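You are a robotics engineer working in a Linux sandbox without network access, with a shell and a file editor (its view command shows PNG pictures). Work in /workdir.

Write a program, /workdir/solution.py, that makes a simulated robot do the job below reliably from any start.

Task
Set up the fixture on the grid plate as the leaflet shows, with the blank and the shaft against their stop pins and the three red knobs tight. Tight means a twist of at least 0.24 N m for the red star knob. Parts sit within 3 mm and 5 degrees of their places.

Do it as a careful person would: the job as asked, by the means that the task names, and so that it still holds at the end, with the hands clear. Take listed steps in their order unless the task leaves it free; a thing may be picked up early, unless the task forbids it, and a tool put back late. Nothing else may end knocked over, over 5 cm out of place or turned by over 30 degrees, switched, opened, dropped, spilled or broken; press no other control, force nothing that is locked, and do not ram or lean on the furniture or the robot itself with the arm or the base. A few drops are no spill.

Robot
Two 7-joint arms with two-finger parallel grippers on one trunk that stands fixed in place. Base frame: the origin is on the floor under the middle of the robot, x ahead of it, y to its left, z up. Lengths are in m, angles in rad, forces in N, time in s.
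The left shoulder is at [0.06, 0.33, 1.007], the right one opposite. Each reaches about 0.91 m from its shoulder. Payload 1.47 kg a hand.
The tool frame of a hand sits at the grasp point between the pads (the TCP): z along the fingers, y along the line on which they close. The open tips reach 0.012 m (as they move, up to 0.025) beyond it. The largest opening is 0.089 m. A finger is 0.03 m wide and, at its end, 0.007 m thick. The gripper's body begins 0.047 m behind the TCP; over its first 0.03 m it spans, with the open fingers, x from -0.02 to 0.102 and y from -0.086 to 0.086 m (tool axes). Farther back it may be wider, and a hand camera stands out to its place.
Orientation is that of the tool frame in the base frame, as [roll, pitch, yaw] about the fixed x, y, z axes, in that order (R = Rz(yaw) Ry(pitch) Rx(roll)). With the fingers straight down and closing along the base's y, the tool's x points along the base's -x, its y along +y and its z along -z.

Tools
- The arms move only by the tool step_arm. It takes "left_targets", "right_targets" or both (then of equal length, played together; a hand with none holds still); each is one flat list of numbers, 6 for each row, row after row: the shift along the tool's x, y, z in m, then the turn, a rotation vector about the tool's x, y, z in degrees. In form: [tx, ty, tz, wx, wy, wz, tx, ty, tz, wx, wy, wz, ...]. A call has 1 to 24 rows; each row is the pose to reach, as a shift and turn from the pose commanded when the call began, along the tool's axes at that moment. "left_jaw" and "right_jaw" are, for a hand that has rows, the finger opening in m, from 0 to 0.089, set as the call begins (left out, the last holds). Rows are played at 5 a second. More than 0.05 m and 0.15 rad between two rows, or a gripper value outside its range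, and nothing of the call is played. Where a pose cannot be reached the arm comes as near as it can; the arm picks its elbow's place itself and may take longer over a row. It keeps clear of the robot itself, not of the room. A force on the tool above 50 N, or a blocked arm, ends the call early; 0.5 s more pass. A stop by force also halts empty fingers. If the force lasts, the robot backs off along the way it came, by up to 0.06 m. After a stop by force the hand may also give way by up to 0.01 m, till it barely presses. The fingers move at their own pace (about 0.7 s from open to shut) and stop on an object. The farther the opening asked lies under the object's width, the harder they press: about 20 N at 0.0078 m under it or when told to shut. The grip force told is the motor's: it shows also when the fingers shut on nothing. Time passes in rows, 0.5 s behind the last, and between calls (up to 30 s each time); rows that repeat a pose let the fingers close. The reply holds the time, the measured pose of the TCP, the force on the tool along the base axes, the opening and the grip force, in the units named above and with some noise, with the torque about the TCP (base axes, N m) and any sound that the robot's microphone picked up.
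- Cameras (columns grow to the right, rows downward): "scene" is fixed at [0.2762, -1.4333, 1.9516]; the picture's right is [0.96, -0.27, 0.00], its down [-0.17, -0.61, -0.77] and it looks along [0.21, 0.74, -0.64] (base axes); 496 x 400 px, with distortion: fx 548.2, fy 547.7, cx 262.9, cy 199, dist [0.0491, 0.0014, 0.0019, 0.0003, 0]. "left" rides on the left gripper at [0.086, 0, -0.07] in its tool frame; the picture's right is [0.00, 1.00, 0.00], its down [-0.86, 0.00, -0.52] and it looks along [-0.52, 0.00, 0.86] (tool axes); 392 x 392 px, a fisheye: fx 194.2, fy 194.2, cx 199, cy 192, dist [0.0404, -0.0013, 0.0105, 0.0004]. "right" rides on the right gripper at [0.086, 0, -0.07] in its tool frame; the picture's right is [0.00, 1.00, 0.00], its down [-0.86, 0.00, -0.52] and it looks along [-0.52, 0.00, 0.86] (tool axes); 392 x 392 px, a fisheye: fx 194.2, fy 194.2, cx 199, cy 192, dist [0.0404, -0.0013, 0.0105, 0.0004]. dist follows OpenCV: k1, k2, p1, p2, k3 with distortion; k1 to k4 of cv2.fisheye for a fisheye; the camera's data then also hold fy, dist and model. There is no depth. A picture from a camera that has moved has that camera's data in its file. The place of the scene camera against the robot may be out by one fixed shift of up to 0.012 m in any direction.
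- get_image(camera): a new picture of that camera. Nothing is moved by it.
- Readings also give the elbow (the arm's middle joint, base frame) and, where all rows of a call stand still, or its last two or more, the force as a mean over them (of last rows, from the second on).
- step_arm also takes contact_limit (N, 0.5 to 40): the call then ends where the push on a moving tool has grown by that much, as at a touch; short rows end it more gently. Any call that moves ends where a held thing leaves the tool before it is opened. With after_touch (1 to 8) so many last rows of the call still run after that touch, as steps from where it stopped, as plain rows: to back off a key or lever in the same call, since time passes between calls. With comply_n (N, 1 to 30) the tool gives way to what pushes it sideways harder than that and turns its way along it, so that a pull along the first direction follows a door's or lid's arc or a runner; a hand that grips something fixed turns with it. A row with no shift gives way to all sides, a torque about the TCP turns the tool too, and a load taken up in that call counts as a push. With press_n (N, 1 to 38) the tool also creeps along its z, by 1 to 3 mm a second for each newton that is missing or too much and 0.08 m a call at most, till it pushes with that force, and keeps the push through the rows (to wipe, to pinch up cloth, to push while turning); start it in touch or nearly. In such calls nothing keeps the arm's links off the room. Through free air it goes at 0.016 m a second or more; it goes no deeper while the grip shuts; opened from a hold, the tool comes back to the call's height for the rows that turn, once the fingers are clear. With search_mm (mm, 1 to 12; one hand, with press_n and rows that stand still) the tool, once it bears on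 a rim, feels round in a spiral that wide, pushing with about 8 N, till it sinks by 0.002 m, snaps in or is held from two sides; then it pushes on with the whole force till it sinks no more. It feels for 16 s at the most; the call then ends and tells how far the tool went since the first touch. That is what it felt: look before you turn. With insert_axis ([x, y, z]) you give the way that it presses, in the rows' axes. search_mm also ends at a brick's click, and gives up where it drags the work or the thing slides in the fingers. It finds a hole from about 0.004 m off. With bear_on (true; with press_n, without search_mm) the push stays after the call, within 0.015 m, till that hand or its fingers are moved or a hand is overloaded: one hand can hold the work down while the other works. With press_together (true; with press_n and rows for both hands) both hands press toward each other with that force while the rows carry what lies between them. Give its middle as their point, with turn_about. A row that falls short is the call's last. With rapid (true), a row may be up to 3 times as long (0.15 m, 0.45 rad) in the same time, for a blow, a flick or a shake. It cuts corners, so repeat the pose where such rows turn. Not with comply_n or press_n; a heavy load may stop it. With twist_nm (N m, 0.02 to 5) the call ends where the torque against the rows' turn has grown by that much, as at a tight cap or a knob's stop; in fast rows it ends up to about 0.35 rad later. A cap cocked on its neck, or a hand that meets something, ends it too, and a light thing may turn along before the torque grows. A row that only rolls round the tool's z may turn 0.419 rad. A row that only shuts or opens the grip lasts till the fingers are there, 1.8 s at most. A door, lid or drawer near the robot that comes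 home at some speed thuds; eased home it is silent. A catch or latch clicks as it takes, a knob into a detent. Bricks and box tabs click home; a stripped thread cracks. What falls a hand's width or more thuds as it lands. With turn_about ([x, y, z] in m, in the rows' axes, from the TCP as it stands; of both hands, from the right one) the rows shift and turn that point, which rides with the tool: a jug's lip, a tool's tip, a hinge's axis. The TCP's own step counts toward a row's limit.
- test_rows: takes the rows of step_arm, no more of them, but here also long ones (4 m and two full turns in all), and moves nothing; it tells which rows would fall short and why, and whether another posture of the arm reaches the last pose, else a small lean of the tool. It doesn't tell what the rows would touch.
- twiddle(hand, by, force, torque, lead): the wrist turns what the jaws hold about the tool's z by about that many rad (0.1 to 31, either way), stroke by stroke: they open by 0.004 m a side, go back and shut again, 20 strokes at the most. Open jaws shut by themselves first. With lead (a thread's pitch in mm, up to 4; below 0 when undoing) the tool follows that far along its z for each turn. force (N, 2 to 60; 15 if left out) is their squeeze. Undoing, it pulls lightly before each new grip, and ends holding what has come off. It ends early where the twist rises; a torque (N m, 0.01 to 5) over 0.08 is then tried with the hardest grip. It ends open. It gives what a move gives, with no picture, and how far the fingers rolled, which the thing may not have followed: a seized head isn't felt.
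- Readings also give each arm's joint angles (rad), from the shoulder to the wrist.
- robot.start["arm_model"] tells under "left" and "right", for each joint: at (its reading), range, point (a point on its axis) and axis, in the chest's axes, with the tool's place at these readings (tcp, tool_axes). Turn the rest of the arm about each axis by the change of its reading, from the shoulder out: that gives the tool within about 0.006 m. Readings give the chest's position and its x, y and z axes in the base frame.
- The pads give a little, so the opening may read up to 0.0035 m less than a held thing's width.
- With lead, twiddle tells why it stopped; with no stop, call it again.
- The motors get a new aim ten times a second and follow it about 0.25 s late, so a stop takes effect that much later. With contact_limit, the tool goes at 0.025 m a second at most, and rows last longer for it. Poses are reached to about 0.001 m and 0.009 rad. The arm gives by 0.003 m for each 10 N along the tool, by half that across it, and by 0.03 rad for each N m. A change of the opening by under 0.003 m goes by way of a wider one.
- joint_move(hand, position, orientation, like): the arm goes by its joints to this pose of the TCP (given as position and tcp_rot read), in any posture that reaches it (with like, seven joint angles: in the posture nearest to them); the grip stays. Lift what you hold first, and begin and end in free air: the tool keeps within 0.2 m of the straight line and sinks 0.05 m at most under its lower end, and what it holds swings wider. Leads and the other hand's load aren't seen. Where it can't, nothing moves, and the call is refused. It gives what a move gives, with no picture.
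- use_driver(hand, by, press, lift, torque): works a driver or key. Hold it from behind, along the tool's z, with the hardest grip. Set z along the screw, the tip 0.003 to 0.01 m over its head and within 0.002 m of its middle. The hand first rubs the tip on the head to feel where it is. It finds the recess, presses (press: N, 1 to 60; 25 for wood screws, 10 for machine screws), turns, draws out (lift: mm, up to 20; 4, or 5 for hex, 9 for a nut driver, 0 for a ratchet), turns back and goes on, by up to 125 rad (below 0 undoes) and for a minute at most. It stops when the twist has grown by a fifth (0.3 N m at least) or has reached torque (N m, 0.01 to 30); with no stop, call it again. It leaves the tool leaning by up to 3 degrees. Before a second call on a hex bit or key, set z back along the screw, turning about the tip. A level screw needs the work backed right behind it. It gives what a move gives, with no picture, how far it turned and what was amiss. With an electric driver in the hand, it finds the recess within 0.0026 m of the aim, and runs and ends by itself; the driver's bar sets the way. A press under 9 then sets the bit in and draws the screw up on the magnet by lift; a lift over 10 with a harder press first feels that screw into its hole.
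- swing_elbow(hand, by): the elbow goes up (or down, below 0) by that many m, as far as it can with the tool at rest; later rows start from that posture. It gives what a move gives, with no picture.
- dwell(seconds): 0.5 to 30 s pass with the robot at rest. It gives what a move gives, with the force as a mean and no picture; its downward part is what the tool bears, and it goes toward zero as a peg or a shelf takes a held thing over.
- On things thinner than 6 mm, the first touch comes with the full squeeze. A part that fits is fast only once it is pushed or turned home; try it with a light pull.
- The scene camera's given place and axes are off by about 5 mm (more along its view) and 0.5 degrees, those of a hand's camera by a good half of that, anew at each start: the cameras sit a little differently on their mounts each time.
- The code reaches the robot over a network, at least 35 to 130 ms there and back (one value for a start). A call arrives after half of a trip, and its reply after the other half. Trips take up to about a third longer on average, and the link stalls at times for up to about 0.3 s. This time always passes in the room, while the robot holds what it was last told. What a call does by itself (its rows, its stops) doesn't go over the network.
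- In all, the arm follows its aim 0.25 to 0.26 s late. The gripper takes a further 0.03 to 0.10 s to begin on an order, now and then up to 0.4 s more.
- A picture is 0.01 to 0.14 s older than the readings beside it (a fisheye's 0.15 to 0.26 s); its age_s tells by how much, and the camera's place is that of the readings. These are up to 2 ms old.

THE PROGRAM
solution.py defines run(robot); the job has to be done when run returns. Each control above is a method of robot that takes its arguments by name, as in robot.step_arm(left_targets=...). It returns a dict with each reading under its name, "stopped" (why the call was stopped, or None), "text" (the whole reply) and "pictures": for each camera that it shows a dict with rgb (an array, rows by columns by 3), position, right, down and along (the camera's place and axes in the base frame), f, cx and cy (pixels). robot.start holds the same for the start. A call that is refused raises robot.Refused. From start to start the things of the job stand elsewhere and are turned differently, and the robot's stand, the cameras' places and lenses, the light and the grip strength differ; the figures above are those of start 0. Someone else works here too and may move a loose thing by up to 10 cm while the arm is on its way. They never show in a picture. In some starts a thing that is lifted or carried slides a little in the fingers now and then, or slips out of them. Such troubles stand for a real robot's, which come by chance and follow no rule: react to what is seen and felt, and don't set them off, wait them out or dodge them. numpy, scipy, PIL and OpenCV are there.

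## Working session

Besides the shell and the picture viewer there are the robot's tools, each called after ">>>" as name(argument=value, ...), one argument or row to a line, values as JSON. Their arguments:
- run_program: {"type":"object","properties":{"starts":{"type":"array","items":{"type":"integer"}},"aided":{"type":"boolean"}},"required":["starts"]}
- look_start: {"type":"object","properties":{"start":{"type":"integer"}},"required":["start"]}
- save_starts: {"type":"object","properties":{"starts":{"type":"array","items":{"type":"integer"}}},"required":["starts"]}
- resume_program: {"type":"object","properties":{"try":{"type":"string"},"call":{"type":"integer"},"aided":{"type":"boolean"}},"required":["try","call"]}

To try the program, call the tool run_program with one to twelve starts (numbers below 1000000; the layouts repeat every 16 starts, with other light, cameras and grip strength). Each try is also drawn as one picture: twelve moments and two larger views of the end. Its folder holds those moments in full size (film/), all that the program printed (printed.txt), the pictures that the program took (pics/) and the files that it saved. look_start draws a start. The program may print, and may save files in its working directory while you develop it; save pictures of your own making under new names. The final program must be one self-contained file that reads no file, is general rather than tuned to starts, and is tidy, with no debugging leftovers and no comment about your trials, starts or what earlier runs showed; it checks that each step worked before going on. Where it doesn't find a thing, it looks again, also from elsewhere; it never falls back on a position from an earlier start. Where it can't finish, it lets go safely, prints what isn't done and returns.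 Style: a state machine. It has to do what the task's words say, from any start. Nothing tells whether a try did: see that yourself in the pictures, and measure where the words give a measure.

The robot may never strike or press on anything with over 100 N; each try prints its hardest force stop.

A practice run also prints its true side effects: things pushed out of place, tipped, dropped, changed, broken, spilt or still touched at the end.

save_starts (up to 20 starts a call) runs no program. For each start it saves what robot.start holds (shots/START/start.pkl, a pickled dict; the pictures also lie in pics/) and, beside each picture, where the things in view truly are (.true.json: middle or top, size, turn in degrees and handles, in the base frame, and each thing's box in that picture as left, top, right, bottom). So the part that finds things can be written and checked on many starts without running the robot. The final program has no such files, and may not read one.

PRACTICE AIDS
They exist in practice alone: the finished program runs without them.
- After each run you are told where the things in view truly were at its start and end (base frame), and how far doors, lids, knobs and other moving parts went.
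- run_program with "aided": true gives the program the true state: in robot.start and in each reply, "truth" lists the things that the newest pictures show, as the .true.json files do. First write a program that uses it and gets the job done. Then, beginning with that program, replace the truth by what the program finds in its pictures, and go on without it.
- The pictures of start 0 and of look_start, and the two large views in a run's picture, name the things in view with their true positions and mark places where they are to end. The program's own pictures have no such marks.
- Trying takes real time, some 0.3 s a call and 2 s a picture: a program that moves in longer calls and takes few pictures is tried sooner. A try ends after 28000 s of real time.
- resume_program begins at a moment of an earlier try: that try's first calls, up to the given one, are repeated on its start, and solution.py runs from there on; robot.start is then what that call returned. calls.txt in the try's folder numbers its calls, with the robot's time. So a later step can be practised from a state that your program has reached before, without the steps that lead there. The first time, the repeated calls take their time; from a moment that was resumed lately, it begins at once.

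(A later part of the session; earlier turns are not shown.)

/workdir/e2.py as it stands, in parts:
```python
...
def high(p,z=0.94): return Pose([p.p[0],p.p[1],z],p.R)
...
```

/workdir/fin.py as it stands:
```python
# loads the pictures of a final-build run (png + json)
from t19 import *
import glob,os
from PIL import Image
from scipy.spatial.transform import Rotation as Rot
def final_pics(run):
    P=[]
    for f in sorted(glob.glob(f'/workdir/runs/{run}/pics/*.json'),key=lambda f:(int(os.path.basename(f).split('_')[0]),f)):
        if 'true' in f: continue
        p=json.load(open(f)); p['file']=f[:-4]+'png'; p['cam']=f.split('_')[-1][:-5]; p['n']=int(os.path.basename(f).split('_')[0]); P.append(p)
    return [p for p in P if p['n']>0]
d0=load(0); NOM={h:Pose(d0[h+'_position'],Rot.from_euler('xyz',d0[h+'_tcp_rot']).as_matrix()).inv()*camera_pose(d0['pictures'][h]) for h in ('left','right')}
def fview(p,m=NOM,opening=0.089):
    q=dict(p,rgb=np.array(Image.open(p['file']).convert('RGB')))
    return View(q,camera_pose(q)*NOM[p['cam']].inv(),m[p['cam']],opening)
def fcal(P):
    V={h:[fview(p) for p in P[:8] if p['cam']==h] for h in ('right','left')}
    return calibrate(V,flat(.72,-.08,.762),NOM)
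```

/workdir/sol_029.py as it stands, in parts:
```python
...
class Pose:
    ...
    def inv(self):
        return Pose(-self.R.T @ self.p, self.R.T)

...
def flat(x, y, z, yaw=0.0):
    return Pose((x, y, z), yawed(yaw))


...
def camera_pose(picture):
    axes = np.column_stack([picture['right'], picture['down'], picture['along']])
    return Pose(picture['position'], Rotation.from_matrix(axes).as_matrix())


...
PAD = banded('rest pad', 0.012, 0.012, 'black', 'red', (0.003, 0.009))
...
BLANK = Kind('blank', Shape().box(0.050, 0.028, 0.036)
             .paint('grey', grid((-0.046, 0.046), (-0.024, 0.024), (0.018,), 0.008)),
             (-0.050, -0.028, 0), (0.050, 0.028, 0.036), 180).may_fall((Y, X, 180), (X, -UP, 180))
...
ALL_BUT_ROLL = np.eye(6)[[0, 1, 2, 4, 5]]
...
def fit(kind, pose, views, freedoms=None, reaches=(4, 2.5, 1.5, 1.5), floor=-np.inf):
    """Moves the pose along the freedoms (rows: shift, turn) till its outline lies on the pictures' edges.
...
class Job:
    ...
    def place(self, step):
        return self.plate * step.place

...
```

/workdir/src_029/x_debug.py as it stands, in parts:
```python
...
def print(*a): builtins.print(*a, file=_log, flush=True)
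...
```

>>> run_program(
  starts=[136,137,138,139,140,141,142,143,144,145,146,147],
  aided=false,
)

```text
start 136: the program ran to its end; ended at 1959 s after 1117 calls; force stops 0; side effects: none; picture: runs/029_start136/film.png
truly, at the start (base frame, m): red-banded rest pad middle [0.569, 0.354, 0.76], turned -65.0 degrees; red-banded rest pad middle [0.59, 0.308, 0.76], turned -65.0 degrees; red-banded rest pad middle [0.612, 0.262, 0.76], turned -65.0 degrees; blue-banded stop pin middle [0.634, 0.216, 0.768], turned -65.0 degrees; blue-banded stop pin middle [0.655, 0.17, 0.768], turned -65.0 degrees; blue-banded stop pin middle [0.621, 0.379, 0.768], turned -65.0 degrees; blue-banded stop pin middle [0.643, 0.333, 0.768], turned -65.0 degrees; yellow-banded heel post middle [0.664, 0.287, 0.778], turned -65.0 degrees; yellow-banded heel post middle [0.686, 0.241, 0.778], turned -65.0 degrees; yellow-banded heel post middle [0.708, 0.195, 0.778], turned -65.0 degrees; black vee block middle [0.693, 0.367, 0.768], turned -65.0 degrees; black vee block middle [0.744, 0.258, 0.768], turned -65.0 degrees; square aluminium blank middle [0.845, -0.28, 0.758], turned -91.0 degrees; turned aluminium shaft middle [0.864, -0.4, 0.763], turned -59.0 degrees; steel strap clamp middle [0.561, -0.286, 0.746], turned -94.0 degrees; steel strap clamp middle [0.618, -0.31, 0.746], turned -87.0 degrees
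truly, at the end (base frame, m): red-banded rest pad middle [0.72, -0.02, 0.762], turned -54.0 degrees; blue-banded stop pin middle [0.781, -0.02, 0.77], turned -35.0 degrees; blue-banded stop pin middle [0.811, -0.11, 0.771], turned -79.0 degrees; blue-banded stop pin middle [0.75, 0.04, 0.77], turned -144.0 degrees; blue-banded stop pin middle [0.69, 0.04, 0.77], turned -141.0 degrees; yellow-banded heel post middle [0.81, 0.01, 0.78], turned -60.0 degrees; yellow-banded heel post middle [0.63, 0.01, 0.78], turned -80.0 degrees; yellow-banded heel post middle [0.72, -0.17, 0.78], turned -30.0 degrees; black vee block middle [0.75, -0.11, 0.77], turned -90.0 degrees; black vee block middle [0.69, -0.11, 0.77], turned -90.0 degrees; square aluminium blank middle [0.723, 0.004, 0.792], turned -90.0 degrees; turned aluminium shaft middle [0.734, -0.11, 0.795], turned -90.0 degrees; steel strap clamp middle [0.782, 0.01, 0.816], turned 0.0 degrees; steel strap clamp middle [0.72, -0.141, 0.816], turned -89.0 degrees; steel strap clamp middle [0.658, 0.01, 0.816], turned -180.0 degrees; red star knob middle [0.66, 0.01, 0.833], turned 35.0 degrees
The fixture is set up; the knobs hold 0.39, 0.34, 0.31 N m.

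start 137: the program ran to its end; ended at 1947 s after 1076 calls; force stops 0; side effects: none; picture: runs/029_start137/film.png
truly, at the start (base frame, m): red-banded rest pad middle [0.573, 0.313, 0.76], turned -75.0 degrees; red-banded rest pad middle [0.586, 0.264, 0.76], turned -75.0 degrees; red-banded rest pad middle [0.599, 0.215, 0.76], turned -75.0 degrees; blue-banded stop pin middle [0.612, 0.165, 0.768], turned -75.0 degrees; blue-banded stop pin middle [0.626, 0.116, 0.768], turned -75.0 degrees; blue-banded stop pin middle [0.629, 0.328, 0.768], turned -75.0 degrees; blue-banded stop pin middle [0.642, 0.279, 0.768], turned -75.0 degrees; yellow-banded heel post middle [0.655, 0.23, 0.778], turned -75.0 degrees; yellow-banded heel post middle [0.668, 0.18, 0.778], turned -75.0 degrees; yellow-banded heel post middle [0.682, 0.131, 0.778], turned -75.0 degrees; black vee block middle [0.698, 0.303, 0.768], turned -75.0 degrees; black vee block middle [0.729, 0.187, 0.768], turned -75.0 degrees; square aluminium blank middle [0.846, -0.337, 0.758], turned -76.0 degrees; turned aluminium shaft middle [0.826, -0.515, 0.763], turned -73.0 degrees; steel strap clamp middle [0.579, -0.259, 0.746], turned -79.0 degrees; steel strap clamp middle [0.634, -0.289, 0.746], turned -92.0 degrees
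truly, at the end (base frame, m): red-banded rest pad middle [0.72, -0.02, 0.762], turned -60.0 degrees; blue-banded stop pin middle [0.811, -0.11, 0.77], turned -101.0 degrees; blue-banded stop pin middle [0.781, -0.02, 0.771], turned -34.0 degrees; blue-banded stop pin middle [0.69, 0.04, 0.77], turned -142.0 degrees; blue-banded stop pin middle [0.75, 0.041, 0.77], turned -146.0 degrees; yellow-banded heel post middle [0.63, 0.01, 0.78], turned -91.0 degrees; yellow-banded heel post middle [0.81, 0.01, 0.78], turned -60.0 degrees; yellow-banded heel post middle [0.72, -0.17, 0.78], turned -19.0 degrees; black vee block middle [0.75, -0.11, 0.77], turned -90.0 degrees; black vee block middle [0.69, -0.11, 0.77], turned -90.0 degrees; square aluminium blank middle [0.723, 0.005, 0.792], turned -89.0 degrees; turned aluminium shaft middle [0.733, -0.11, 0.795], turned -90.0 degrees; steel strap clamp middle [0.783, 0.01, 0.816], turned 0.0 degrees; steel strap clamp middle [0.658, 0.011, 0.816], turned 180.0 degrees; steel strap clamp middle [0.719, -0.142, 0.816], turned -91.0 degrees; red star knob middle [0.78, 0.01, 0.833], turned -17.0 degrees
The fixture is set up; the knobs hold 0.31, 0.33, 0.34 N m.

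start 138: the program ran to its end; ended at 1981 s after 1077 calls; force stops 0; side effects: none; picture: runs/029_start138/film.png
truly, at the start (base frame, m): red-banded rest pad middle [0.62, 0.357, 0.76], turned -74.0 degrees; red-banded rest pad middle [0.634, 0.308, 0.76], turned -74.0 degrees; red-banded rest pad middle [0.648, 0.259, 0.76], turned -74.0 degrees; blue-banded stop pin middle [0.662, 0.21, 0.768], turned -74.0 degrees; blue-banded stop pin middle [0.676, 0.161, 0.768], turned -74.0 degrees; blue-banded stop pin middle [0.676, 0.373, 0.768], turned -74.0 degrees; blue-banded stop pin middle [0.69, 0.324, 0.768], turned -74.0 degrees; yellow-banded heel post middle [0.704, 0.275, 0.778], turned -74.0 degrees; yellow-banded heel post middle [0.718, 0.226, 0.778], turned -74.0 degrees; yellow-banded heel post middle [0.732, 0.177, 0.778], turned -74.0 degrees; black vee block middle [0.745, 0.349, 0.768], turned -74.0 degrees; black vee block middle [0.778, 0.234, 0.768], turned -74.0 degrees; square aluminium blank middle [0.876, -0.316, 0.758], turned -73.0 degrees; turned aluminium shaft middle [0.758, -0.514, 0.763], turned -116.0 degrees; steel strap clamp middle [0.584, -0.293, 0.746], turned -92.0 degrees; steel strap clamp middle [0.652, -0.333, 0.746], turned -87.0 degrees
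truly, at the end (base frame, m): red-banded rest pad middle [0.75, 0.01, 0.762], turned -80.0 degrees; red-banded rest pad middle [0.69, 0.01, 0.762], turned -87.0 degrees; red-banded rest pad middle [0.72, -0.02, 0.762], turned -60.0 degrees; blue-banded stop pin middle [0.781, -0.02, 0.771], turned -56.0 degrees; blue-banded stop pin middle [0.811, -0.11, 0.77], turned -105.0 degrees; blue-banded stop pin middle [0.75, 0.041, 0.771], turned -146.0 degrees; blue-banded stop pin middle [0.69, 0.04, 0.77], turned -141.0 degrees; yellow-banded heel post middle [0.81, 0.01, 0.78], turned -68.0 degrees; yellow-banded heel post middle [0.63, 0.01, 0.78], turned -91.0 degrees; yellow-banded heel post middle [0.72, -0.17, 0.78], turned -40.0 degrees; black vee block middle [0.75, -0.11, 0.77], turned -90.0 degrees; black vee block middle [0.69, -0.11, 0.77], turned -90.0 degrees; square aluminium blank middle [0.723, 0.005, 0.792], turned -88.0 degrees; turned aluminium shaft middle [0.733, -0.11, 0.795], turned -90.0 degrees; steel strap clamp middle [0.72, -0.141, 0.816], turned -89.0 degrees; steel strap clamp middle [0.783, 0.011, 0.816], turned -2.0 degrees
The fixture is set up; the knobs hold 0.36, 0.34, 0.33 N m.

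start 139: the program ran to its end; ended at 1884 s after 1019 calls; force stops 0; side effects: none; picture: runs/029_start139/film.png
truly, at the start (base frame, m): red-banded rest pad middle [0.677, 0.349, 0.76], turned -102.0 degrees; red-banded rest pad middle [0.666, 0.299, 0.76], turned -102.0 degrees; red-banded rest pad middle [0.655, 0.249, 0.76], turned -102.0 degrees; blue-banded stop pin middle [0.645, 0.199, 0.768], turned -102.0 degrees; blue-banded stop pin middle [0.634, 0.149, 0.768], turned -102.0 degrees; blue-banded stop pin middle [0.734, 0.336, 0.768], turned -102.0 degrees; blue-banded stop pin middle [0.723, 0.287, 0.768], turned -102.0 degrees; yellow-banded heel post middle [0.712, 0.237, 0.778], turned -102.0 degrees; yellow-banded heel post middle [0.701, 0.187, 0.778], turned -102.0 degrees; yellow-banded heel post middle [0.69, 0.137, 0.778], turned -102.0 degrees; black vee block middle [0.783, 0.283, 0.768], turned -102.0 degrees; black vee block middle [0.758, 0.165, 0.768], turned -102.0 degrees; square aluminium blank middle [0.859, -0.337, 0.758], turned -70.0 degrees; turned aluminium shaft middle [0.846, -0.455, 0.763], turned -110.0 degrees; steel strap clamp middle [0.559, -0.271, 0.746], turned -69.0 degrees; steel strap clamp middle [0.633, -0.332, 0.746], turned -79.0 degrees
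truly, at the end (base frame, m): red-banded rest pad middle [0.72, -0.02, 0.762], turned -100.0 degrees; blue-banded stop pin middle [0.781, -0.02, 0.77], turned -70.0 degrees; blue-banded stop pin middle [0.811, -0.11, 0.77], turned -122.0 degrees; blue-banded stop pin middle [0.69, 0.04, 0.77], turned -169.0 degrees; blue-banded stop pin middle [0.75, 0.04, 0.77], turned -169.0 degrees; yellow-banded heel post middle [0.63, 0.01, 0.78], turned -110.0 degrees; yellow-banded heel post middle [0.81, 0.01, 0.78], turned -88.0 degrees; yellow-banded heel post middle [0.72, -0.17, 0.78], turned -48.0 degrees; black vee block middle [0.69, -0.11, 0.77], turned -90.0 degrees; black vee block middle [0.75, -0.11, 0.77], turned -90.0 degrees; square aluminium blank middle [0.723, 0.005, 0.792], turned -90.0 degrees; turned aluminium shaft middle [0.733, -0.11, 0.795], turned -90.0 degrees; steel strap clamp middle [0.782, 0.01, 0.816], turned 1.0 degrees; steel strap clamp middle [0.659, 0.011, 0.816], turned 180.0 degrees; steel strap clamp middle [0.72, -0.142, 0.816], turned -89.0 degrees; red star knob middle [0.66, 0.01, 0.833], turned 25.0 degrees
The fixture is set up; the knobs hold 0.33, 0.32, 0.32 N m.

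start 140: the program ran to its end; ended at 2236 s after 1277 calls; force stops 0; side effects: none; picture: runs/029_start140/film.png
truly, at the start (base frame, m): red-banded rest pad middle [0.664, 0.367, 0.76], turned -94.0 degrees; red-banded rest pad middle [0.661, 0.316, 0.76], turned -94.0 degrees; red-banded rest pad middle [0.658, 0.265, 0.76], turned -94.0 degrees; blue-banded stop pin middle [0.654, 0.214, 0.768], turned -94.0 degrees; blue-banded stop pin middle [0.651, 0.163, 0.768], turned -94.0 degrees; blue-banded stop pin middle [0.722, 0.363, 0.768], turned -94.0 degrees; blue-banded stop pin middle [0.719, 0.312, 0.768], turned -94.0 degrees; yellow-banded heel post middle [0.715, 0.261, 0.778], turned -94.0 degrees; yellow-banded heel post middle [0.712, 0.21, 0.778], turned -94.0 degrees; yellow-banded heel post middle [0.709, 0.159, 0.778], turned -94.0 degrees; black vee block middle [0.779, 0.317, 0.768], turned -94.0 degrees; black vee block middle [0.771, 0.197, 0.768], turned -94.0 degrees; square aluminium blank middle [0.853, -0.33, 0.758], turned -94.0 degrees; turned aluminium shaft middle [0.783, -0.478, 0.763], turned -92.0 degrees; steel strap clamp middle [0.572, -0.27, 0.746], turned -113.0 degrees; steel strap clamp middle [0.639, -0.29, 0.746], turned -107.0 degrees
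truly, at the end (base frame, m): red-banded rest pad middle [0.72, -0.02, 0.762], turned -110.0 degrees; blue-banded stop pin middle [0.781, -0.02, 0.77], turned -72.0 degrees; blue-banded stop pin middle [0.811, -0.11, 0.77], turned -109.0 degrees; blue-banded stop pin middle [0.69, 0.04, 0.77], turned -169.0 degrees; blue-banded stop pin middle [0.75, 0.04, 0.77], turned -163.0 degrees; yellow-banded heel post middle [0.63, 0.01, 0.78], turned -110.0 degrees; yellow-banded heel post middle [0.72, -0.17, 0.78], turned -56.0 degrees; yellow-banded heel post middle [0.81, 0.01, 0.78], turned -78.0 degrees; black vee block middle [0.75, -0.11, 0.77], turned -90.0 degrees; black vee block middle [0.69, -0.11, 0.77], turned -90.0 degrees; square aluminium blank middle [0.723, 0.004, 0.792], turned -90.0 degrees; turned aluminium shaft middle [0.733, -0.11, 0.795], turned -90.0 degrees; steel strap clamp middle [0.719, -0.142, 0.816], turned -88.0 degrees; steel strap clamp middle [0.782, 0.01, 0.816], turned 2.0 degrees; steel strap clamp middle [0.658, 0.011, 0.816], turned -179.0 degrees; red star knob middle [0.78, 0.01, 0.833], turned -14.0 degrees
Trouble with the strap clamp at row 2, column 3: it does not sit in its place.
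Trouble with the star knob at row 2, column 3: the right arm did not get through: out of reach.
The fixture is set up; the knobs hold 0.36, 0.36, 0.32 N m.

start 141: the program ran to its end; ended at 1998 s after 1102 calls; force stops 1, the hardest at 50 N; side effects: none; picture: runs/029_start141/film.png
truly, at the start (base frame, m): red-banded rest pad middle [0.617, 0.373, 0.76], turned -94.0 degrees; red-banded rest pad middle [0.614, 0.322, 0.76], turned -94.0 degrees; red-banded rest pad middle [0.611, 0.271, 0.76], turned -94.0 degrees; blue-banded stop pin middle [0.608, 0.22, 0.768], turned -94.0 degrees; blue-banded stop pin middle [0.604, 0.169, 0.768], turned -94.0 degrees; blue-banded stop pin middle [0.675, 0.369, 0.768], turned -94.0 degrees; blue-banded stop pin middle [0.672, 0.318, 0.768], turned -94.0 degrees; yellow-banded heel post middle [0.669, 0.267, 0.778], turned -94.0 degrees; yellow-banded heel post middle [0.665, 0.216, 0.778], turned -94.0 degrees; yellow-banded heel post middle [0.662, 0.165, 0.778], turned -94.0 degrees; black vee block middle [0.732, 0.323, 0.768], turned -94.0 degrees; black vee block middle [0.725, 0.204, 0.768], turned -94.0 degrees; square aluminium blank middle [0.796, -0.363, 0.758], turned -70.0 degrees; turned aluminium shaft middle [0.807, -0.514, 0.763], turned -57.0 degrees; steel strap clamp middle [0.583, -0.326, 0.746], turned -120.0 degrees; steel strap clamp middle [0.643, -0.341, 0.746], turned -91.0 degrees
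truly, at the end (base frame, m): red-banded rest pad middle [0.75, 0.01, 0.762], turned -110.0 degrees; red-banded rest pad middle [0.69, 0.01, 0.762], turned -100.0 degrees; red-banded rest pad middle [0.72, -0.02, 0.762], turned -100.0 degrees; blue-banded stop pin middle [0.811, -0.11, 0.771], turned -124.0 degrees; blue-banded stop pin middle [0.781, -0.02, 0.77], turned -78.0 degrees; blue-banded stop pin middle [0.69, 0.04, 0.77], turned -169.0 degrees; blue-banded stop pin middle [0.75, 0.041, 0.77], turned -160.0 degrees; yellow-banded heel post middle [0.63, 0.01, 0.78], turned -110.0 degrees; yellow-banded heel post middle [0.72, -0.17, 0.78], turned -61.0 degrees; yellow-banded heel post middle [0.81, 0.01, 0.78], turned -77.0 degrees; black vee block middle [0.75, -0.11, 0.77], turned -90.0 degrees; black vee block middle [0.69, -0.11, 0.77], turned -90.0 degrees; square aluminium blank middle [0.723, 0.005, 0.792], turned -89.0 degrees; turned aluminium shaft middle [0.734, -0.11, 0.795], turned -90.0 degrees; steel strap clamp middle [0.719, -0.141, 0.816], turned -90.0 degrees; steel strap clamp middle [0.657, 0.011, 0.816], turned -179.0 degrees
The fixture is set up; the knobs hold 0.34, 0.32, 0.31 N m.

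start 142: the program ran to its end; ended at 2024 s after 1115 calls; force stops 0; side effects: none; picture: runs/029_start142/film.png
truly, at the start (base frame, m): red-banded rest pad middle [0.633, 0.325, 0.76], turned -87.0 degrees; red-banded rest pad middle [0.636, 0.274, 0.76], turned -87.0 degrees; red-banded rest pad middle [0.639, 0.223, 0.76], turned -87.0 degrees; blue-banded stop pin middle [0.642, 0.173, 0.768], turned -87.0 degrees; blue-banded stop pin middle [0.644, 0.122, 0.768], turned -87.0 degrees; blue-banded stop pin middle [0.691, 0.328, 0.768], turned -87.0 degrees; blue-banded stop pin middle [0.694, 0.278, 0.768], turned -87.0 degrees; yellow-banded heel post middle [0.697, 0.227, 0.778], turned -87.0 degrees; yellow-banded heel post middle [0.699, 0.176, 0.778], turned -87.0 degrees; yellow-banded heel post middle [0.702, 0.125, 0.778], turned -87.0 degrees; black vee block middle [0.753, 0.29, 0.768], turned -87.0 degrees; black vee block middle [0.76, 0.17, 0.768], turned -87.0 degrees; square aluminium blank middle [0.821, -0.339, 0.758], turned -58.0 degrees; turned aluminium shaft middle [0.838, -0.522, 0.763], turned -119.0 degrees; steel strap clamp middle [0.588, -0.302, 0.746], turned -88.0 degrees; steel strap clamp middle [0.632, -0.297, 0.746], turned -88.0 degrees
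truly, at the end (base frame, m): red-banded rest pad middle [0.69, 0.01, 0.762], turned -100.0 degrees; red-banded rest pad middle [0.75, 0.01, 0.762], turned -90.0 degrees; red-banded rest pad middle [0.72, -0.02, 0.762], turned -69.0 degrees; blue-banded stop pin middle [0.811, -0.11, 0.77], turned -108.0 degrees; blue-banded stop pin middle [0.781, -0.02, 0.771], turned -56.0 degrees; blue-banded stop pin middle [0.69, 0.04, 0.77], turned -160.0 degrees; blue-banded stop pin middle [0.75, 0.041, 0.771], turned -146.0 degrees; yellow-banded heel post middle [0.63, 0.01, 0.78], turned -99.0 degrees; yellow-banded heel post middle [0.72, -0.17, 0.78], turned -46.0 degrees; yellow-banded heel post middle [0.81, 0.01, 0.78], turned -69.0 degrees; black vee block middle [0.75, -0.11, 0.77], turned -90.0 degrees; black vee block middle [0.69, -0.11, 0.77], turned -90.0 degrees; square aluminium blank middle [0.723, 0.005, 0.792], turned -89.0 degrees; turned aluminium shaft middle [0.733, -0.11, 0.795], turned -90.0 degrees; steel strap clamp middle [0.659, 0.01, 0.816], turned 180.0 degrees; steel strap clamp middle [0.783, 0.01, 0.816], turned -1.0 degrees
The fixture is set up; the knobs hold 0.35, 0.35, 0.32 N m.

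start 143: the program ran to its end; ended at 2074 s after 1099 calls; force stops 0; side effects: none; picture: runs/029_start143/film.png
truly, at the start (base frame, m): red-banded rest pad middle [0.605, 0.327, 0.76], turned -79.0 degrees; red-banded rest pad middle [0.615, 0.277, 0.76], turned -79.0 degrees; red-banded rest pad middle [0.624, 0.227, 0.76], turned -79.0 degrees; blue-banded stop pin middle [0.634, 0.176, 0.768], turned -79.0 degrees; blue-banded stop pin middle [0.643, 0.126, 0.768], turned -79.0 degrees; blue-banded stop pin middle [0.662, 0.338, 0.768], turned -79.0 degrees; blue-banded stop pin middle [0.672, 0.287, 0.768], turned -79.0 degrees; yellow-banded heel post middle [0.681, 0.237, 0.778], turned -79.0 degrees; yellow-banded heel post middle [0.691, 0.187, 0.778], turned -79.0 degrees; yellow-banded heel post middle [0.7, 0.137, 0.778], turned -79.0 degrees; black vee block middle [0.729, 0.307, 0.768], turned -79.0 degrees; black vee block middle [0.751, 0.19, 0.768], turned -79.0 degrees; square aluminium blank middle [0.85, -0.35, 0.758], turned -95.0 degrees; turned aluminium shaft middle [0.854, -0.516, 0.763], turned -59.0 degrees; steel strap clamp middle [0.563, -0.288, 0.746], turned -101.0 degrees; steel strap clamp middle [0.638, -0.321, 0.746], turned -104.0 degrees
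truly, at the end (base frame, m): red-banded rest pad middle [0.75, 0.01, 0.762], turned -90.0 degrees; red-banded rest pad middle [0.69, 0.01, 0.762], turned -81.0 degrees; red-banded rest pad middle [0.72, -0.02, 0.762], turned -50.0 degrees; blue-banded stop pin middle [0.81, -0.11, 0.77], turned -101.0 degrees; blue-banded stop pin middle [0.781, -0.02, 0.77], turned -55.0 degrees; blue-banded stop pin middle [0.75, 0.041, 0.771], turned -146.0 degrees; blue-banded stop pin middle [0.69, 0.04, 0.77], turned -148.0 degrees; yellow-banded heel post middle [0.81, 0.01, 0.78], turned -70.0 degrees; yellow-banded heel post middle [0.63, 0.01, 0.78], turned -90.0 degrees; yellow-banded heel post middle [0.72, -0.17, 0.78], turned -30.0 degrees; black vee block middle [0.75, -0.11, 0.77], turned -90.0 degrees; black vee block middle [0.69, -0.11, 0.77], turned -90.0 degrees; square aluminium blank middle [0.723, 0.005, 0.792], turned -89.0 degrees; turned aluminium shaft middle [0.733, -0.11, 0.795], turned -90.0 degrees; steel strap clamp middle [0.72, -0.143, 0.816], turned -89.0 degrees; steel strap clamp middle [0.782, 0.01, 0.816], turned 0.0 degrees
Trouble with the rest pad at row 1, column 3: the fingers do not hold it.
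Trouble with the star knob at row 0, column -2: it does not catch the thread.
The fixture is set up; the knobs hold 0.36, 0.31, 0.36 N m.

start 144: the program ran to its end; ended at 1940 s after 1039 calls; force stops 0; side effects: none; picture: runs/029_start144/film.png
truly, at the start (base frame, m): red-banded rest pad middle [0.566, 0.334, 0.76], turned -94.0 degrees; red-banded rest pad middle [0.563, 0.283, 0.76], turned -94.0 degrees; red-banded rest pad middle [0.559, 0.232, 0.76], turned -94.0 degrees; blue-banded stop pin middle [0.556, 0.181, 0.768], turned -94.0 degrees; blue-banded stop pin middle [0.553, 0.13, 0.768], turned -94.0 degrees; blue-banded stop pin middle [0.624, 0.33, 0.768], turned -94.0 degrees; blue-banded stop pin middle [0.621, 0.279, 0.768], turned -94.0 degrees; yellow-banded heel post middle [0.617, 0.228, 0.778], turned -94.0 degrees; yellow-banded heel post middle [0.614, 0.177, 0.778], turned -94.0 degrees; yellow-banded heel post middle [0.611, 0.126, 0.778], turned -94.0 degrees; black vee block middle [0.681, 0.284, 0.768], turned -94.0 degrees; black vee block middle [0.673, 0.164, 0.768], turned -94.0 degrees; square aluminium blank middle [0.86, -0.346, 0.758], turned -105.0 degrees; turned aluminium shaft middle [0.815, -0.484, 0.763], turned -65.0 degrees; steel strap clamp middle [0.59, -0.328, 0.746], turned -96.0 degrees; steel strap clamp middle [0.558, -0.233, 0.746], turned -72.0 degrees
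truly, at the end (base frame, m): red-banded rest pad middle [0.72, -0.02, 0.762], turned -84.0 degrees; blue-banded stop pin middle [0.811, -0.11, 0.77], turned -120.0 degrees; blue-banded stop pin middle [0.781, -0.02, 0.77], turned -74.0 degrees; blue-banded stop pin middle [0.69, 0.04, 0.77], turned -168.0 degrees; blue-banded stop pin middle [0.75, 0.041, 0.77], turned -163.0 degrees; yellow-banded heel post middle [0.63, 0.01, 0.78], turned -99.0 degrees; yellow-banded heel post middle [0.81, 0.01, 0.78], turned -76.0 degrees; yellow-banded heel post middle [0.72, -0.17, 0.78], turned -46.0 degrees; black vee block middle [0.75, -0.11, 0.77], turned -90.0 degrees; black vee block middle [0.69, -0.11, 0.77], turned -90.0 degrees; square aluminium blank middle [0.723, 0.005, 0.792], turned -90.0 degrees; turned aluminium shaft middle [0.733, -0.11, 0.795], turned -90.0 degrees; steel strap clamp middle [0.719, -0.142, 0.816], turned -88.0 degrees; steel strap clamp middle [0.783, 0.01, 0.816], turned 1.0 degrees; steel strap clamp middle [0.659, 0.011, 0.816], turned 180.0 degrees; red star knob middle [0.72, -0.14, 0.833], turned -15.0 degrees
The fixture is set up; the knobs hold 0.31, 0.36, 0.36 N m.

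start 145: the program ran to its end; ended at 2115 s after 1182 calls; force stops 0; side effects: none; picture: runs/029_start145/film.png
truly, at the start (base frame, m): red-banded rest pad middle [0.572, 0.358, 0.76], turned -74.0 degrees; red-banded rest pad middle [0.586, 0.309, 0.76], turned -74.0 degrees; red-banded rest pad middle [0.6, 0.26, 0.76], turned -74.0 degrees; blue-banded stop pin middle [0.614, 0.211, 0.768], turned -74.0 degrees; blue-banded stop pin middle [0.628, 0.162, 0.768], turned -74.0 degrees; blue-banded stop pin middle [0.627, 0.374, 0.768], turned -74.0 degrees; blue-banded stop pin middle [0.642, 0.325, 0.768], turned -74.0 degrees; yellow-banded heel post middle [0.656, 0.276, 0.778], turned -74.0 degrees; yellow-banded heel post middle [0.67, 0.227, 0.778], turned -74.0 degrees; yellow-banded heel post middle [0.684, 0.178, 0.778], turned -74.0 degrees; black vee block middle [0.697, 0.35, 0.768], turned -74.0 degrees; black vee block middle [0.73, 0.235, 0.768], turned -74.0 degrees; square aluminium blank middle [0.814, -0.283, 0.758], turned -91.0 degrees; turned aluminium shaft middle [0.744, -0.516, 0.763], turned -121.0 degrees; steel strap clamp middle [0.555, -0.204, 0.746], turned -104.0 degrees; steel strap clamp middle [0.627, -0.319, 0.746], turned -122.0 degrees
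truly, at the end (base frame, m): red-banded rest pad middle [0.72, -0.02, 0.762], turned -60.0 degrees; blue-banded stop pin middle [0.811, -0.11, 0.77], turned -101.0 degrees; blue-banded stop pin middle [0.781, -0.02, 0.771], turned -34.0 degrees; blue-banded stop pin middle [0.75, 0.041, 0.771], turned -146.0 degrees; blue-banded stop pin middle [0.69, 0.04, 0.77], turned -140.0 degrees; yellow-banded heel post middle [0.81, 0.01, 0.78], turned -69.0 degrees; yellow-banded heel post middle [0.63, 0.01, 0.78], turned -80.0 degrees; yellow-banded heel post middle [0.72, -0.17, 0.78], turned -30.0 degrees; black vee block middle [0.75, -0.11, 0.77], turned -90.0 degrees; black vee block middle [0.69, -0.11, 0.77], turned -90.0 degrees; square aluminium blank middle [0.722, 0.005, 0.792], turned -88.0 degrees; turned aluminium shaft middle [0.733, -0.11, 0.795], turned -90.0 degrees; steel strap clamp middle [0.783, 0.01, 0.816], turned -3.0 degrees; steel strap clamp middle [0.719, -0.142, 0.816], turned -90.0 degrees; steel strap clamp middle [0.659, 0.01, 0.816], turned -179.0 degrees; red star knob middle [0.72, -0.14, 0.833], turned -42.0 degrees
Trouble with the stop pin at row 2, column 2: it does not go home.
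Not done: the blank at row 0, column 3.

start 146: the program ran to its end; ended at 1971 s after 1047 calls; force stops 0; side effects: none; picture: runs/029_start146/film.png
truly, at the start (base frame, m): red-banded rest pad middle [0.607, 0.324, 0.76], turned -68.0 degrees; red-banded rest pad middle [0.626, 0.277, 0.76], turned -68.0 degrees; red-banded rest pad middle [0.645, 0.229, 0.76], turned -68.0 degrees; blue-banded stop pin middle [0.663, 0.182, 0.768], turned -68.0 degrees; blue-banded stop pin middle [0.682, 0.135, 0.768], turned -68.0 degrees; blue-banded stop pin middle [0.661, 0.346, 0.768], turned -68.0 degrees; blue-banded stop pin middle [0.679, 0.298, 0.768], turned -68.0 degrees; yellow-banded heel post middle [0.698, 0.251, 0.778], turned -68.0 degrees; yellow-banded heel post middle [0.717, 0.203, 0.778], turned -68.0 degrees; yellow-banded heel post middle [0.736, 0.156, 0.778], turned -68.0 degrees; black vee block middle [0.732, 0.329, 0.768], turned -68.0 degrees; black vee block middle [0.776, 0.217, 0.768], turned -68.0 degrees; square aluminium blank middle [0.833, -0.274, 0.758], turned -72.0 degrees; turned aluminium shaft middle [0.785, -0.483, 0.763], turned -94.0 degrees; steel strap clamp middle [0.574, -0.336, 0.746], turned -107.0 degrees; steel strap clamp middle [0.637, -0.338, 0.746], turned -92.0 degrees
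truly, at the end (base frame, m): red-banded rest pad middle [0.75, 0.01, 0.762], turned -80.0 degrees; red-banded rest pad middle [0.69, 0.01, 0.762], turned -70.0 degrees; red-banded rest pad middle [0.72, -0.02, 0.762], turned -56.0 degrees; blue-banded stop pin middle [0.781, -0.02, 0.771], turned -34.0 degrees; blue-banded stop pin middle [0.81, -0.11, 0.77], turned -79.0 degrees; blue-banded stop pin middle [0.75, 0.041, 0.771], turned -146.0 degrees; blue-banded stop pin middle [0.69, 0.041, 0.77], turned -146.0 degrees; yellow-banded heel post middle [0.81, 0.01, 0.78], turned -61.0 degrees; yellow-banded heel post middle [0.63, 0.01, 0.78], turned -80.0 degrees; yellow-banded heel post middle [0.72, -0.17, 0.78], turned -30.0 degrees; black vee block middle [0.75, -0.11, 0.77], turned -90.0 degrees; black vee block middle [0.69, -0.11, 0.77], turned -90.0 degrees; square aluminium blank middle [0.723, 0.005, 0.792], turned -90.0 degrees; turned aluminium shaft middle [0.733, -0.11, 0.795], turned -90.0 degrees; steel strap clamp middle [0.72, -0.142, 0.816], turned -90.0 degrees; steel strap clamp middle [0.658, 0.011, 0.816], turned -179.0 degrees
The fixture is set up; the knobs hold 0.33, 0.31, 0.31 N m.

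start 147: the program ran to its end; ended at 1878 s after 1034 calls; force stops 0; side effects: none; picture: runs/029_start147/film.png
truly, at the start (base frame, m): red-banded rest pad middle [0.685, 0.346, 0.76], turned -110.0 degrees; red-banded rest pad middle [0.668, 0.298, 0.76], turned -110.0 degrees; red-banded rest pad middle [0.651, 0.25, 0.76], turned -110.0 degrees; blue-banded stop pin middle [0.634, 0.202, 0.768], turned -110.0 degrees; blue-banded stop pin middle [0.617, 0.154, 0.768], turned -110.0 degrees; blue-banded stop pin middle [0.74, 0.327, 0.768], turned -110.0 degrees; blue-banded stop pin middle [0.723, 0.279, 0.768], turned -110.0 degrees; yellow-banded heel post middle [0.706, 0.231, 0.778], turned -110.0 degrees; yellow-banded heel post middle [0.688, 0.183, 0.778], turned -110.0 degrees; yellow-banded heel post middle [0.671, 0.135, 0.778], turned -110.0 degrees; black vee block middle [0.782, 0.267, 0.768], turned -110.0 degrees; black vee block middle [0.742, 0.154, 0.768], turned -110.0 degrees; square aluminium blank middle [0.829, -0.346, 0.758], turned -81.0 degrees; turned aluminium shaft middle [0.76, -0.531, 0.763], turned -78.0 degrees; steel strap clamp middle [0.542, -0.277, 0.746], turned -95.0 degrees; steel strap clamp middle [0.652, -0.31, 0.746], turned -84.0 degrees
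truly, at the end (base frame, m): red-banded rest pad middle [0.72, -0.02, 0.762], turned -130.0 degrees; blue-banded stop pin middle [0.781, -0.02, 0.77], turned -79.0 degrees; blue-banded stop pin middle [0.811, -0.11, 0.77], turned -128.0 degrees; blue-banded stop pin middle [0.75, 0.04, 0.77], turned -179.0 degrees; blue-banded stop pin middle [0.69, 0.041, 0.77], turned -169.0 degrees; yellow-banded heel post middle [0.81, 0.01, 0.78], turned -99.0 degrees; yellow-banded heel post middle [0.63, 0.01, 0.78], turned -121.0 degrees; yellow-banded heel post middle [0.72, -0.17, 0.78], turned -59.0 degrees; black vee block middle [0.69, -0.11, 0.77], turned -90.0 degrees; black vee block middle [0.75, -0.11, 0.77], turned -90.0 degrees; square aluminium blank middle [0.724, 0.004, 0.792], turned -91.0 degrees; turned aluminium shaft middle [0.733, -0.11, 0.795], turned -90.0 degrees; steel strap clamp middle [0.782, 0.01, 0.816], turned 1.0 degrees; steel strap clamp middle [0.659, 0.011, 0.816], turned 179.0 degrees; steel strap clamp middle [0.72, -0.142, 0.816], turned -89.0 degrees; red star knob middle [0.72, -0.14, 0.833], turned -21.0 degrees
Trouble with the strap clamp at row -2, column 3: the fingers do not hold it.
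The fixture is set up; the knobs hold 0.34, 0.32, 0.32 N m.
```

```bash
cd /workdir; grep -v "step_arm$\|get_image$\|joint_move$" runs/029_start141/calls.txt | head; cat > t42.py <<'E'
# blank offsets over time in final-build runs
from fin import *
for run in sys.argv[1:]:
    P=final_pics(run); plate,mounts,_=fcal(P); place=plate*flat(0.002,0.084,PAD.high[2]); out=[]
    for k in range(14,len(P)-3):
        tools=[camera_pose(p)*NOM[p['cam']].inv() for p in P[k:k+4]]
        d=[np.linalg.norm((t.p-place.p)[:2]) for t in tools]
        if d[3]<0.008 and abs(d[1]-0.12)<0.01 and abs(d[0]-0.094)<0.01:
            pose,sup=fit(BLANK,place,[fview(p,mounts) for p in P[k:k+4]],ALL_BUT_ROLL,(5,4,2.5,1.5,1.5))
            dx,dy,dz=(pose.p-place.p)*1000; th=np.radians(pose.yaw-place.yaw)
            out.append('#%d%s (%.1f %.1f %.1f) %.1f° gaps n%.1f f%.1f e%.1f'%(P[k]['n'],P[k]['cam'][0],dx,dy,dz,np.degrees(th),-(dy-32*th),-(dy+28*th),-(dx+24*th)))
    builtins.print(run[-3:],' | '.join(out[:1]+out[-3:] if len(out)>4 else out),flush=True)
E
(OMP_NUM_THREADS=1 python3 t42.py $(cd runs; ls -d 029_*) > /tmp/c0.txt & OMP_NUM_THREADS=1 python3 t42.py $(cd runs; ls -d 027_* | grep -v 127) > /tmp/c1.txt; wait); cat /tmp/c1.txt /tmp/c0.txt
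```

```text
124 #490r (1.1 -0.1 -0.6) -0.4° gaps n-0.1 f0.4 e-0.9 | #812r (0.9 0.0 -0.8) -0.4° gaps n-0.3 f0.2 e-0.7 | #899r (0.9 -0.1 -0.7) -0.5° gaps n-0.2 f0.3 e-0.7 | #1496r (0.8 0.3 -1.3) -0.2° gaps n-0.4 f-0.2 e-0.7
125 #485r (1.0 -0.0 -1.2) -0.2° gaps n-0.1 f0.2 e-0.9 | #501r (1.0 -0.1 -0.8) -0.2° gaps n-0.0 f0.2 e-0.9 | #628r (1.1 -0.1 -0.6) -0.2° gaps n-0.0 f0.2 e-1.0 | #1136r (0.5 0.3 -1.1) 1.2° gaps n0.3 f-0.9 e-1.0
126 #458r (1.4 0.8 -1.0) 0.3° gaps n-0.6 f-1.0 e-1.5 | #581r (1.3 0.8 -1.3) 0.4° gaps n-0.5 f-1.0 e-1.5 | #1123r (1.0 0.7 -1.2) 1.2° gaps n-0.1 f-1.3 e-1.5
128 #441r (1.5 0.8 -1.2) -0.1° gaps n-0.8 f-0.7 e-1.5 | #580r (1.2 0.5 -1.1) -0.1° gaps n-0.6 f-0.5 e-1.2 | #1080r (0.7 0.7 -1.1) 1.3° gaps n0.0 f-1.4 e-1.3
129 #454r (1.2 0.5 -0.8) -0.1° gaps n-0.6 f-0.5 e-1.2 | #560r (1.2 0.5 -0.8) -0.1° gaps n-0.5 f-0.4 e-1.2 | #1090r (0.7 1.0 -0.7) 0.6° gaps n-0.7 f-1.3 e-0.9
130 #456r (1.9 0.9 -1.0) -0.5° gaps n-1.2 f-0.7 e-1.6 | #558r (1.4 0.8 -0.2) -0.6° gaps n-1.2 f-0.5 e-1.1 | #1057r (1.5 0.7 -1.2) 0.3° gaps n-0.5 f-0.8 e-1.6
131 #470r (1.9 0.3 -0.8) -0.4° gaps n-0.5 f-0.1 e-1.7 | #581r (1.6 0.4 -0.3) -0.3° gaps n-0.6 f-0.2 e-1.5 | #1139r (1.6 0.6 -0.6) -0.9° gaps n-1.0 f-0.1 e-1.3
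132 #464r (0.9 0.7 -0.4) 0.3° gaps n-0.5 f-0.8 e-1.1 | #567r (1.1 0.6 -0.5) 0.4° gaps n-0.4 f-0.8 e-1.3 | #1079r (0.6 0.1 -1.3) 1.5° gaps n0.8 f-0.8 e-1.2
133 #503r (1.6 0.7 -0.6) -0.3° gaps n-0.9 f-0.6 e-1.5 | #520r (1.6 0.7 -0.7) -0.3° gaps n-0.9 f-0.6 e-1.5 | #626r (1.4 0.7 -0.4) -0.2° gaps n-0.8 f-0.6 e-1.3 | #1150r (1.4 0.3 -1.3) -0.1° gaps n-0.3 f-0.3 e-1.3
134 #427r (1.4 0.1 -0.5) 0.0° gaps n-0.1 f-0.1 e-1.4 | #533r (1.3 0.2 -0.4) -0.2° gaps n-0.2 f-0.1 e-1.2 | #1028r (1.3 -0.1 -1.0) -0.6° gaps n-0.2 f0.4 e-1.0
135 #477r (0.5 1.1 -0.9) 0.1° gaps n-1.1 f-1.2 e-0.6 | #579r (0.8 1.1 -0.8) 0.1° gaps n-1.1 f-1.2 e-0.8 | #656r (0.4 1.0 -0.9) 0.1° gaps n-0.9 f-1.1 e-0.5 | #1184r (0.6 0.8 -1.4) 0.1° gaps n-0.8 f-0.9 e-0.6
136 #449r (1.2 -0.1 -0.5) -0.3° gaps n-0.0 f0.3 e-1.0 | #564r (1.2 -0.4 -0.7) -0.3° gaps n0.2 f0.5 e-1.1 | #1165r (1.0 -0.1 -1.3) 0.3° gaps n0.3 f-0.1 e-1.1
137 #449r (1.3 0.9 -1.1) -0.1° gaps n-0.9 f-0.8 e-1.2 | #550r (1.4 0.6 -1.2) -0.1° gaps n-0.6 f-0.5 e-1.4 | #1125r (1.2 0.6 -1.3) 1.1° gaps n-0.0 f-1.1 e-1.6
138 #466r (1.4 0.0 -0.9) -0.1° gaps n-0.1 f0.0 e-1.4 | #587r (1.2 -0.1 -0.7) -0.1° gaps n0.0 f0.1 e-1.1 | #1125r (0.8 0.4 -0.9) 1.6° gaps n0.5 f-1.2 e-1.5
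139 #443r (1.7 1.2 -1.1) -0.1° gaps n-1.2 f-1.1 e-1.6 | #555r (1.3 1.0 -0.8) -0.0° gaps n-1.0 f-1.0 e-1.3 | #1068r (0.9 0.4 -1.5) -0.0° gaps n-0.4 f-0.4 e-0.9
140 #448r (1.5 1.0 -1.0) -0.4° gaps n-1.2 f-0.8 e-1.3 | #670r (1.3 0.2 -1.4) -0.6° gaps n-0.5 f0.1 e-1.0 | #753r (1.5 0.2 -1.2) -0.5° gaps n-0.4 f0.1 e-1.3 | #1328r (1.0 -0.1 -1.2) 0.3° gaps n0.2 f-0.1 e-1.1
141 #476r (1.7 0.6 -1.1) 0.1° gaps n-0.6 f-0.7 e-1.8 | #585r (1.5 0.5 -1.1) -0.1° gaps n-0.5 f-0.4 e-1.5 | #1151r (0.9 0.4 -1.0) 1.0° gaps n0.2 f-0.9 e-1.4
142 #477r (1.6 0.1 -1.1) -0.3° gaps n-0.2 f0.1 e-1.4 | #581r (1.3 0.1 -1.0) -0.3° gaps n-0.2 f0.1 e-1.2 | #1164r (0.8 0.6 -1.5) 1.4° gaps n0.2 f-1.3 e-1.4
143 #466r (1.2 0.7 -0.8) 0.0° gaps n-0.6 f-0.7 e-1.3 | #482r (1.3 0.8 -0.9) -0.1° gaps n-0.8 f-0.8 e-1.2 | #583r (1.0 0.8 -0.8) 0.1° gaps n-0.8 f-0.8 e-1.0 | #1149r (1.1 0.9 -1.2) 1.3° gaps n-0.2 f-1.5 e-1.7
144 #461r (1.2 0.5 -0.6) -0.3° gaps n-0.7 f-0.3 e-1.0 | #568r (1.0 0.6 -0.7) -0.3° gaps n-0.8 f-0.5 e-0.9 | #1087r (0.8 0.3 -0.9) 0.3° gaps n-0.1 f-0.5 e-1.0
145 #521r (1.0 0.3 -0.9) 0.1° gaps n-0.2 f-0.3 e-1.1 | #537r (0.9 0.2 -0.6) 0.1° gaps n-0.1 f-0.2 e-1.0 | #658r (0.7 0.3 -0.3) -0.1° gaps n-0.3 f-0.2 e-0.7 | #1233r (0.6 0.4 -0.5) 2.1° gaps n0.8 f-1.4 e-1.5
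146 #485r (1.7 0.8 -0.8) -0.4° gaps n-1.1 f-0.6 e-1.6 | #601r (1.7 0.8 -0.6) -0.4° gaps n-1.0 f-0.6 e-1.5 | #1095r (1.8 1.2 -1.2) 0.1° gaps n-1.2 f-1.3 e-1.8
147 #435r (2.0 0.8 -1.0) -0.7° gaps n-1.2 f-0.5 e-1.7 | #569r (1.8 0.8 -0.7) -0.6° gaps n-1.2 f-0.6 e-1.6 | #1082r (1.9 0.3 -1.5) -1.0° gaps n-0.8 f0.2 e-1.5
```

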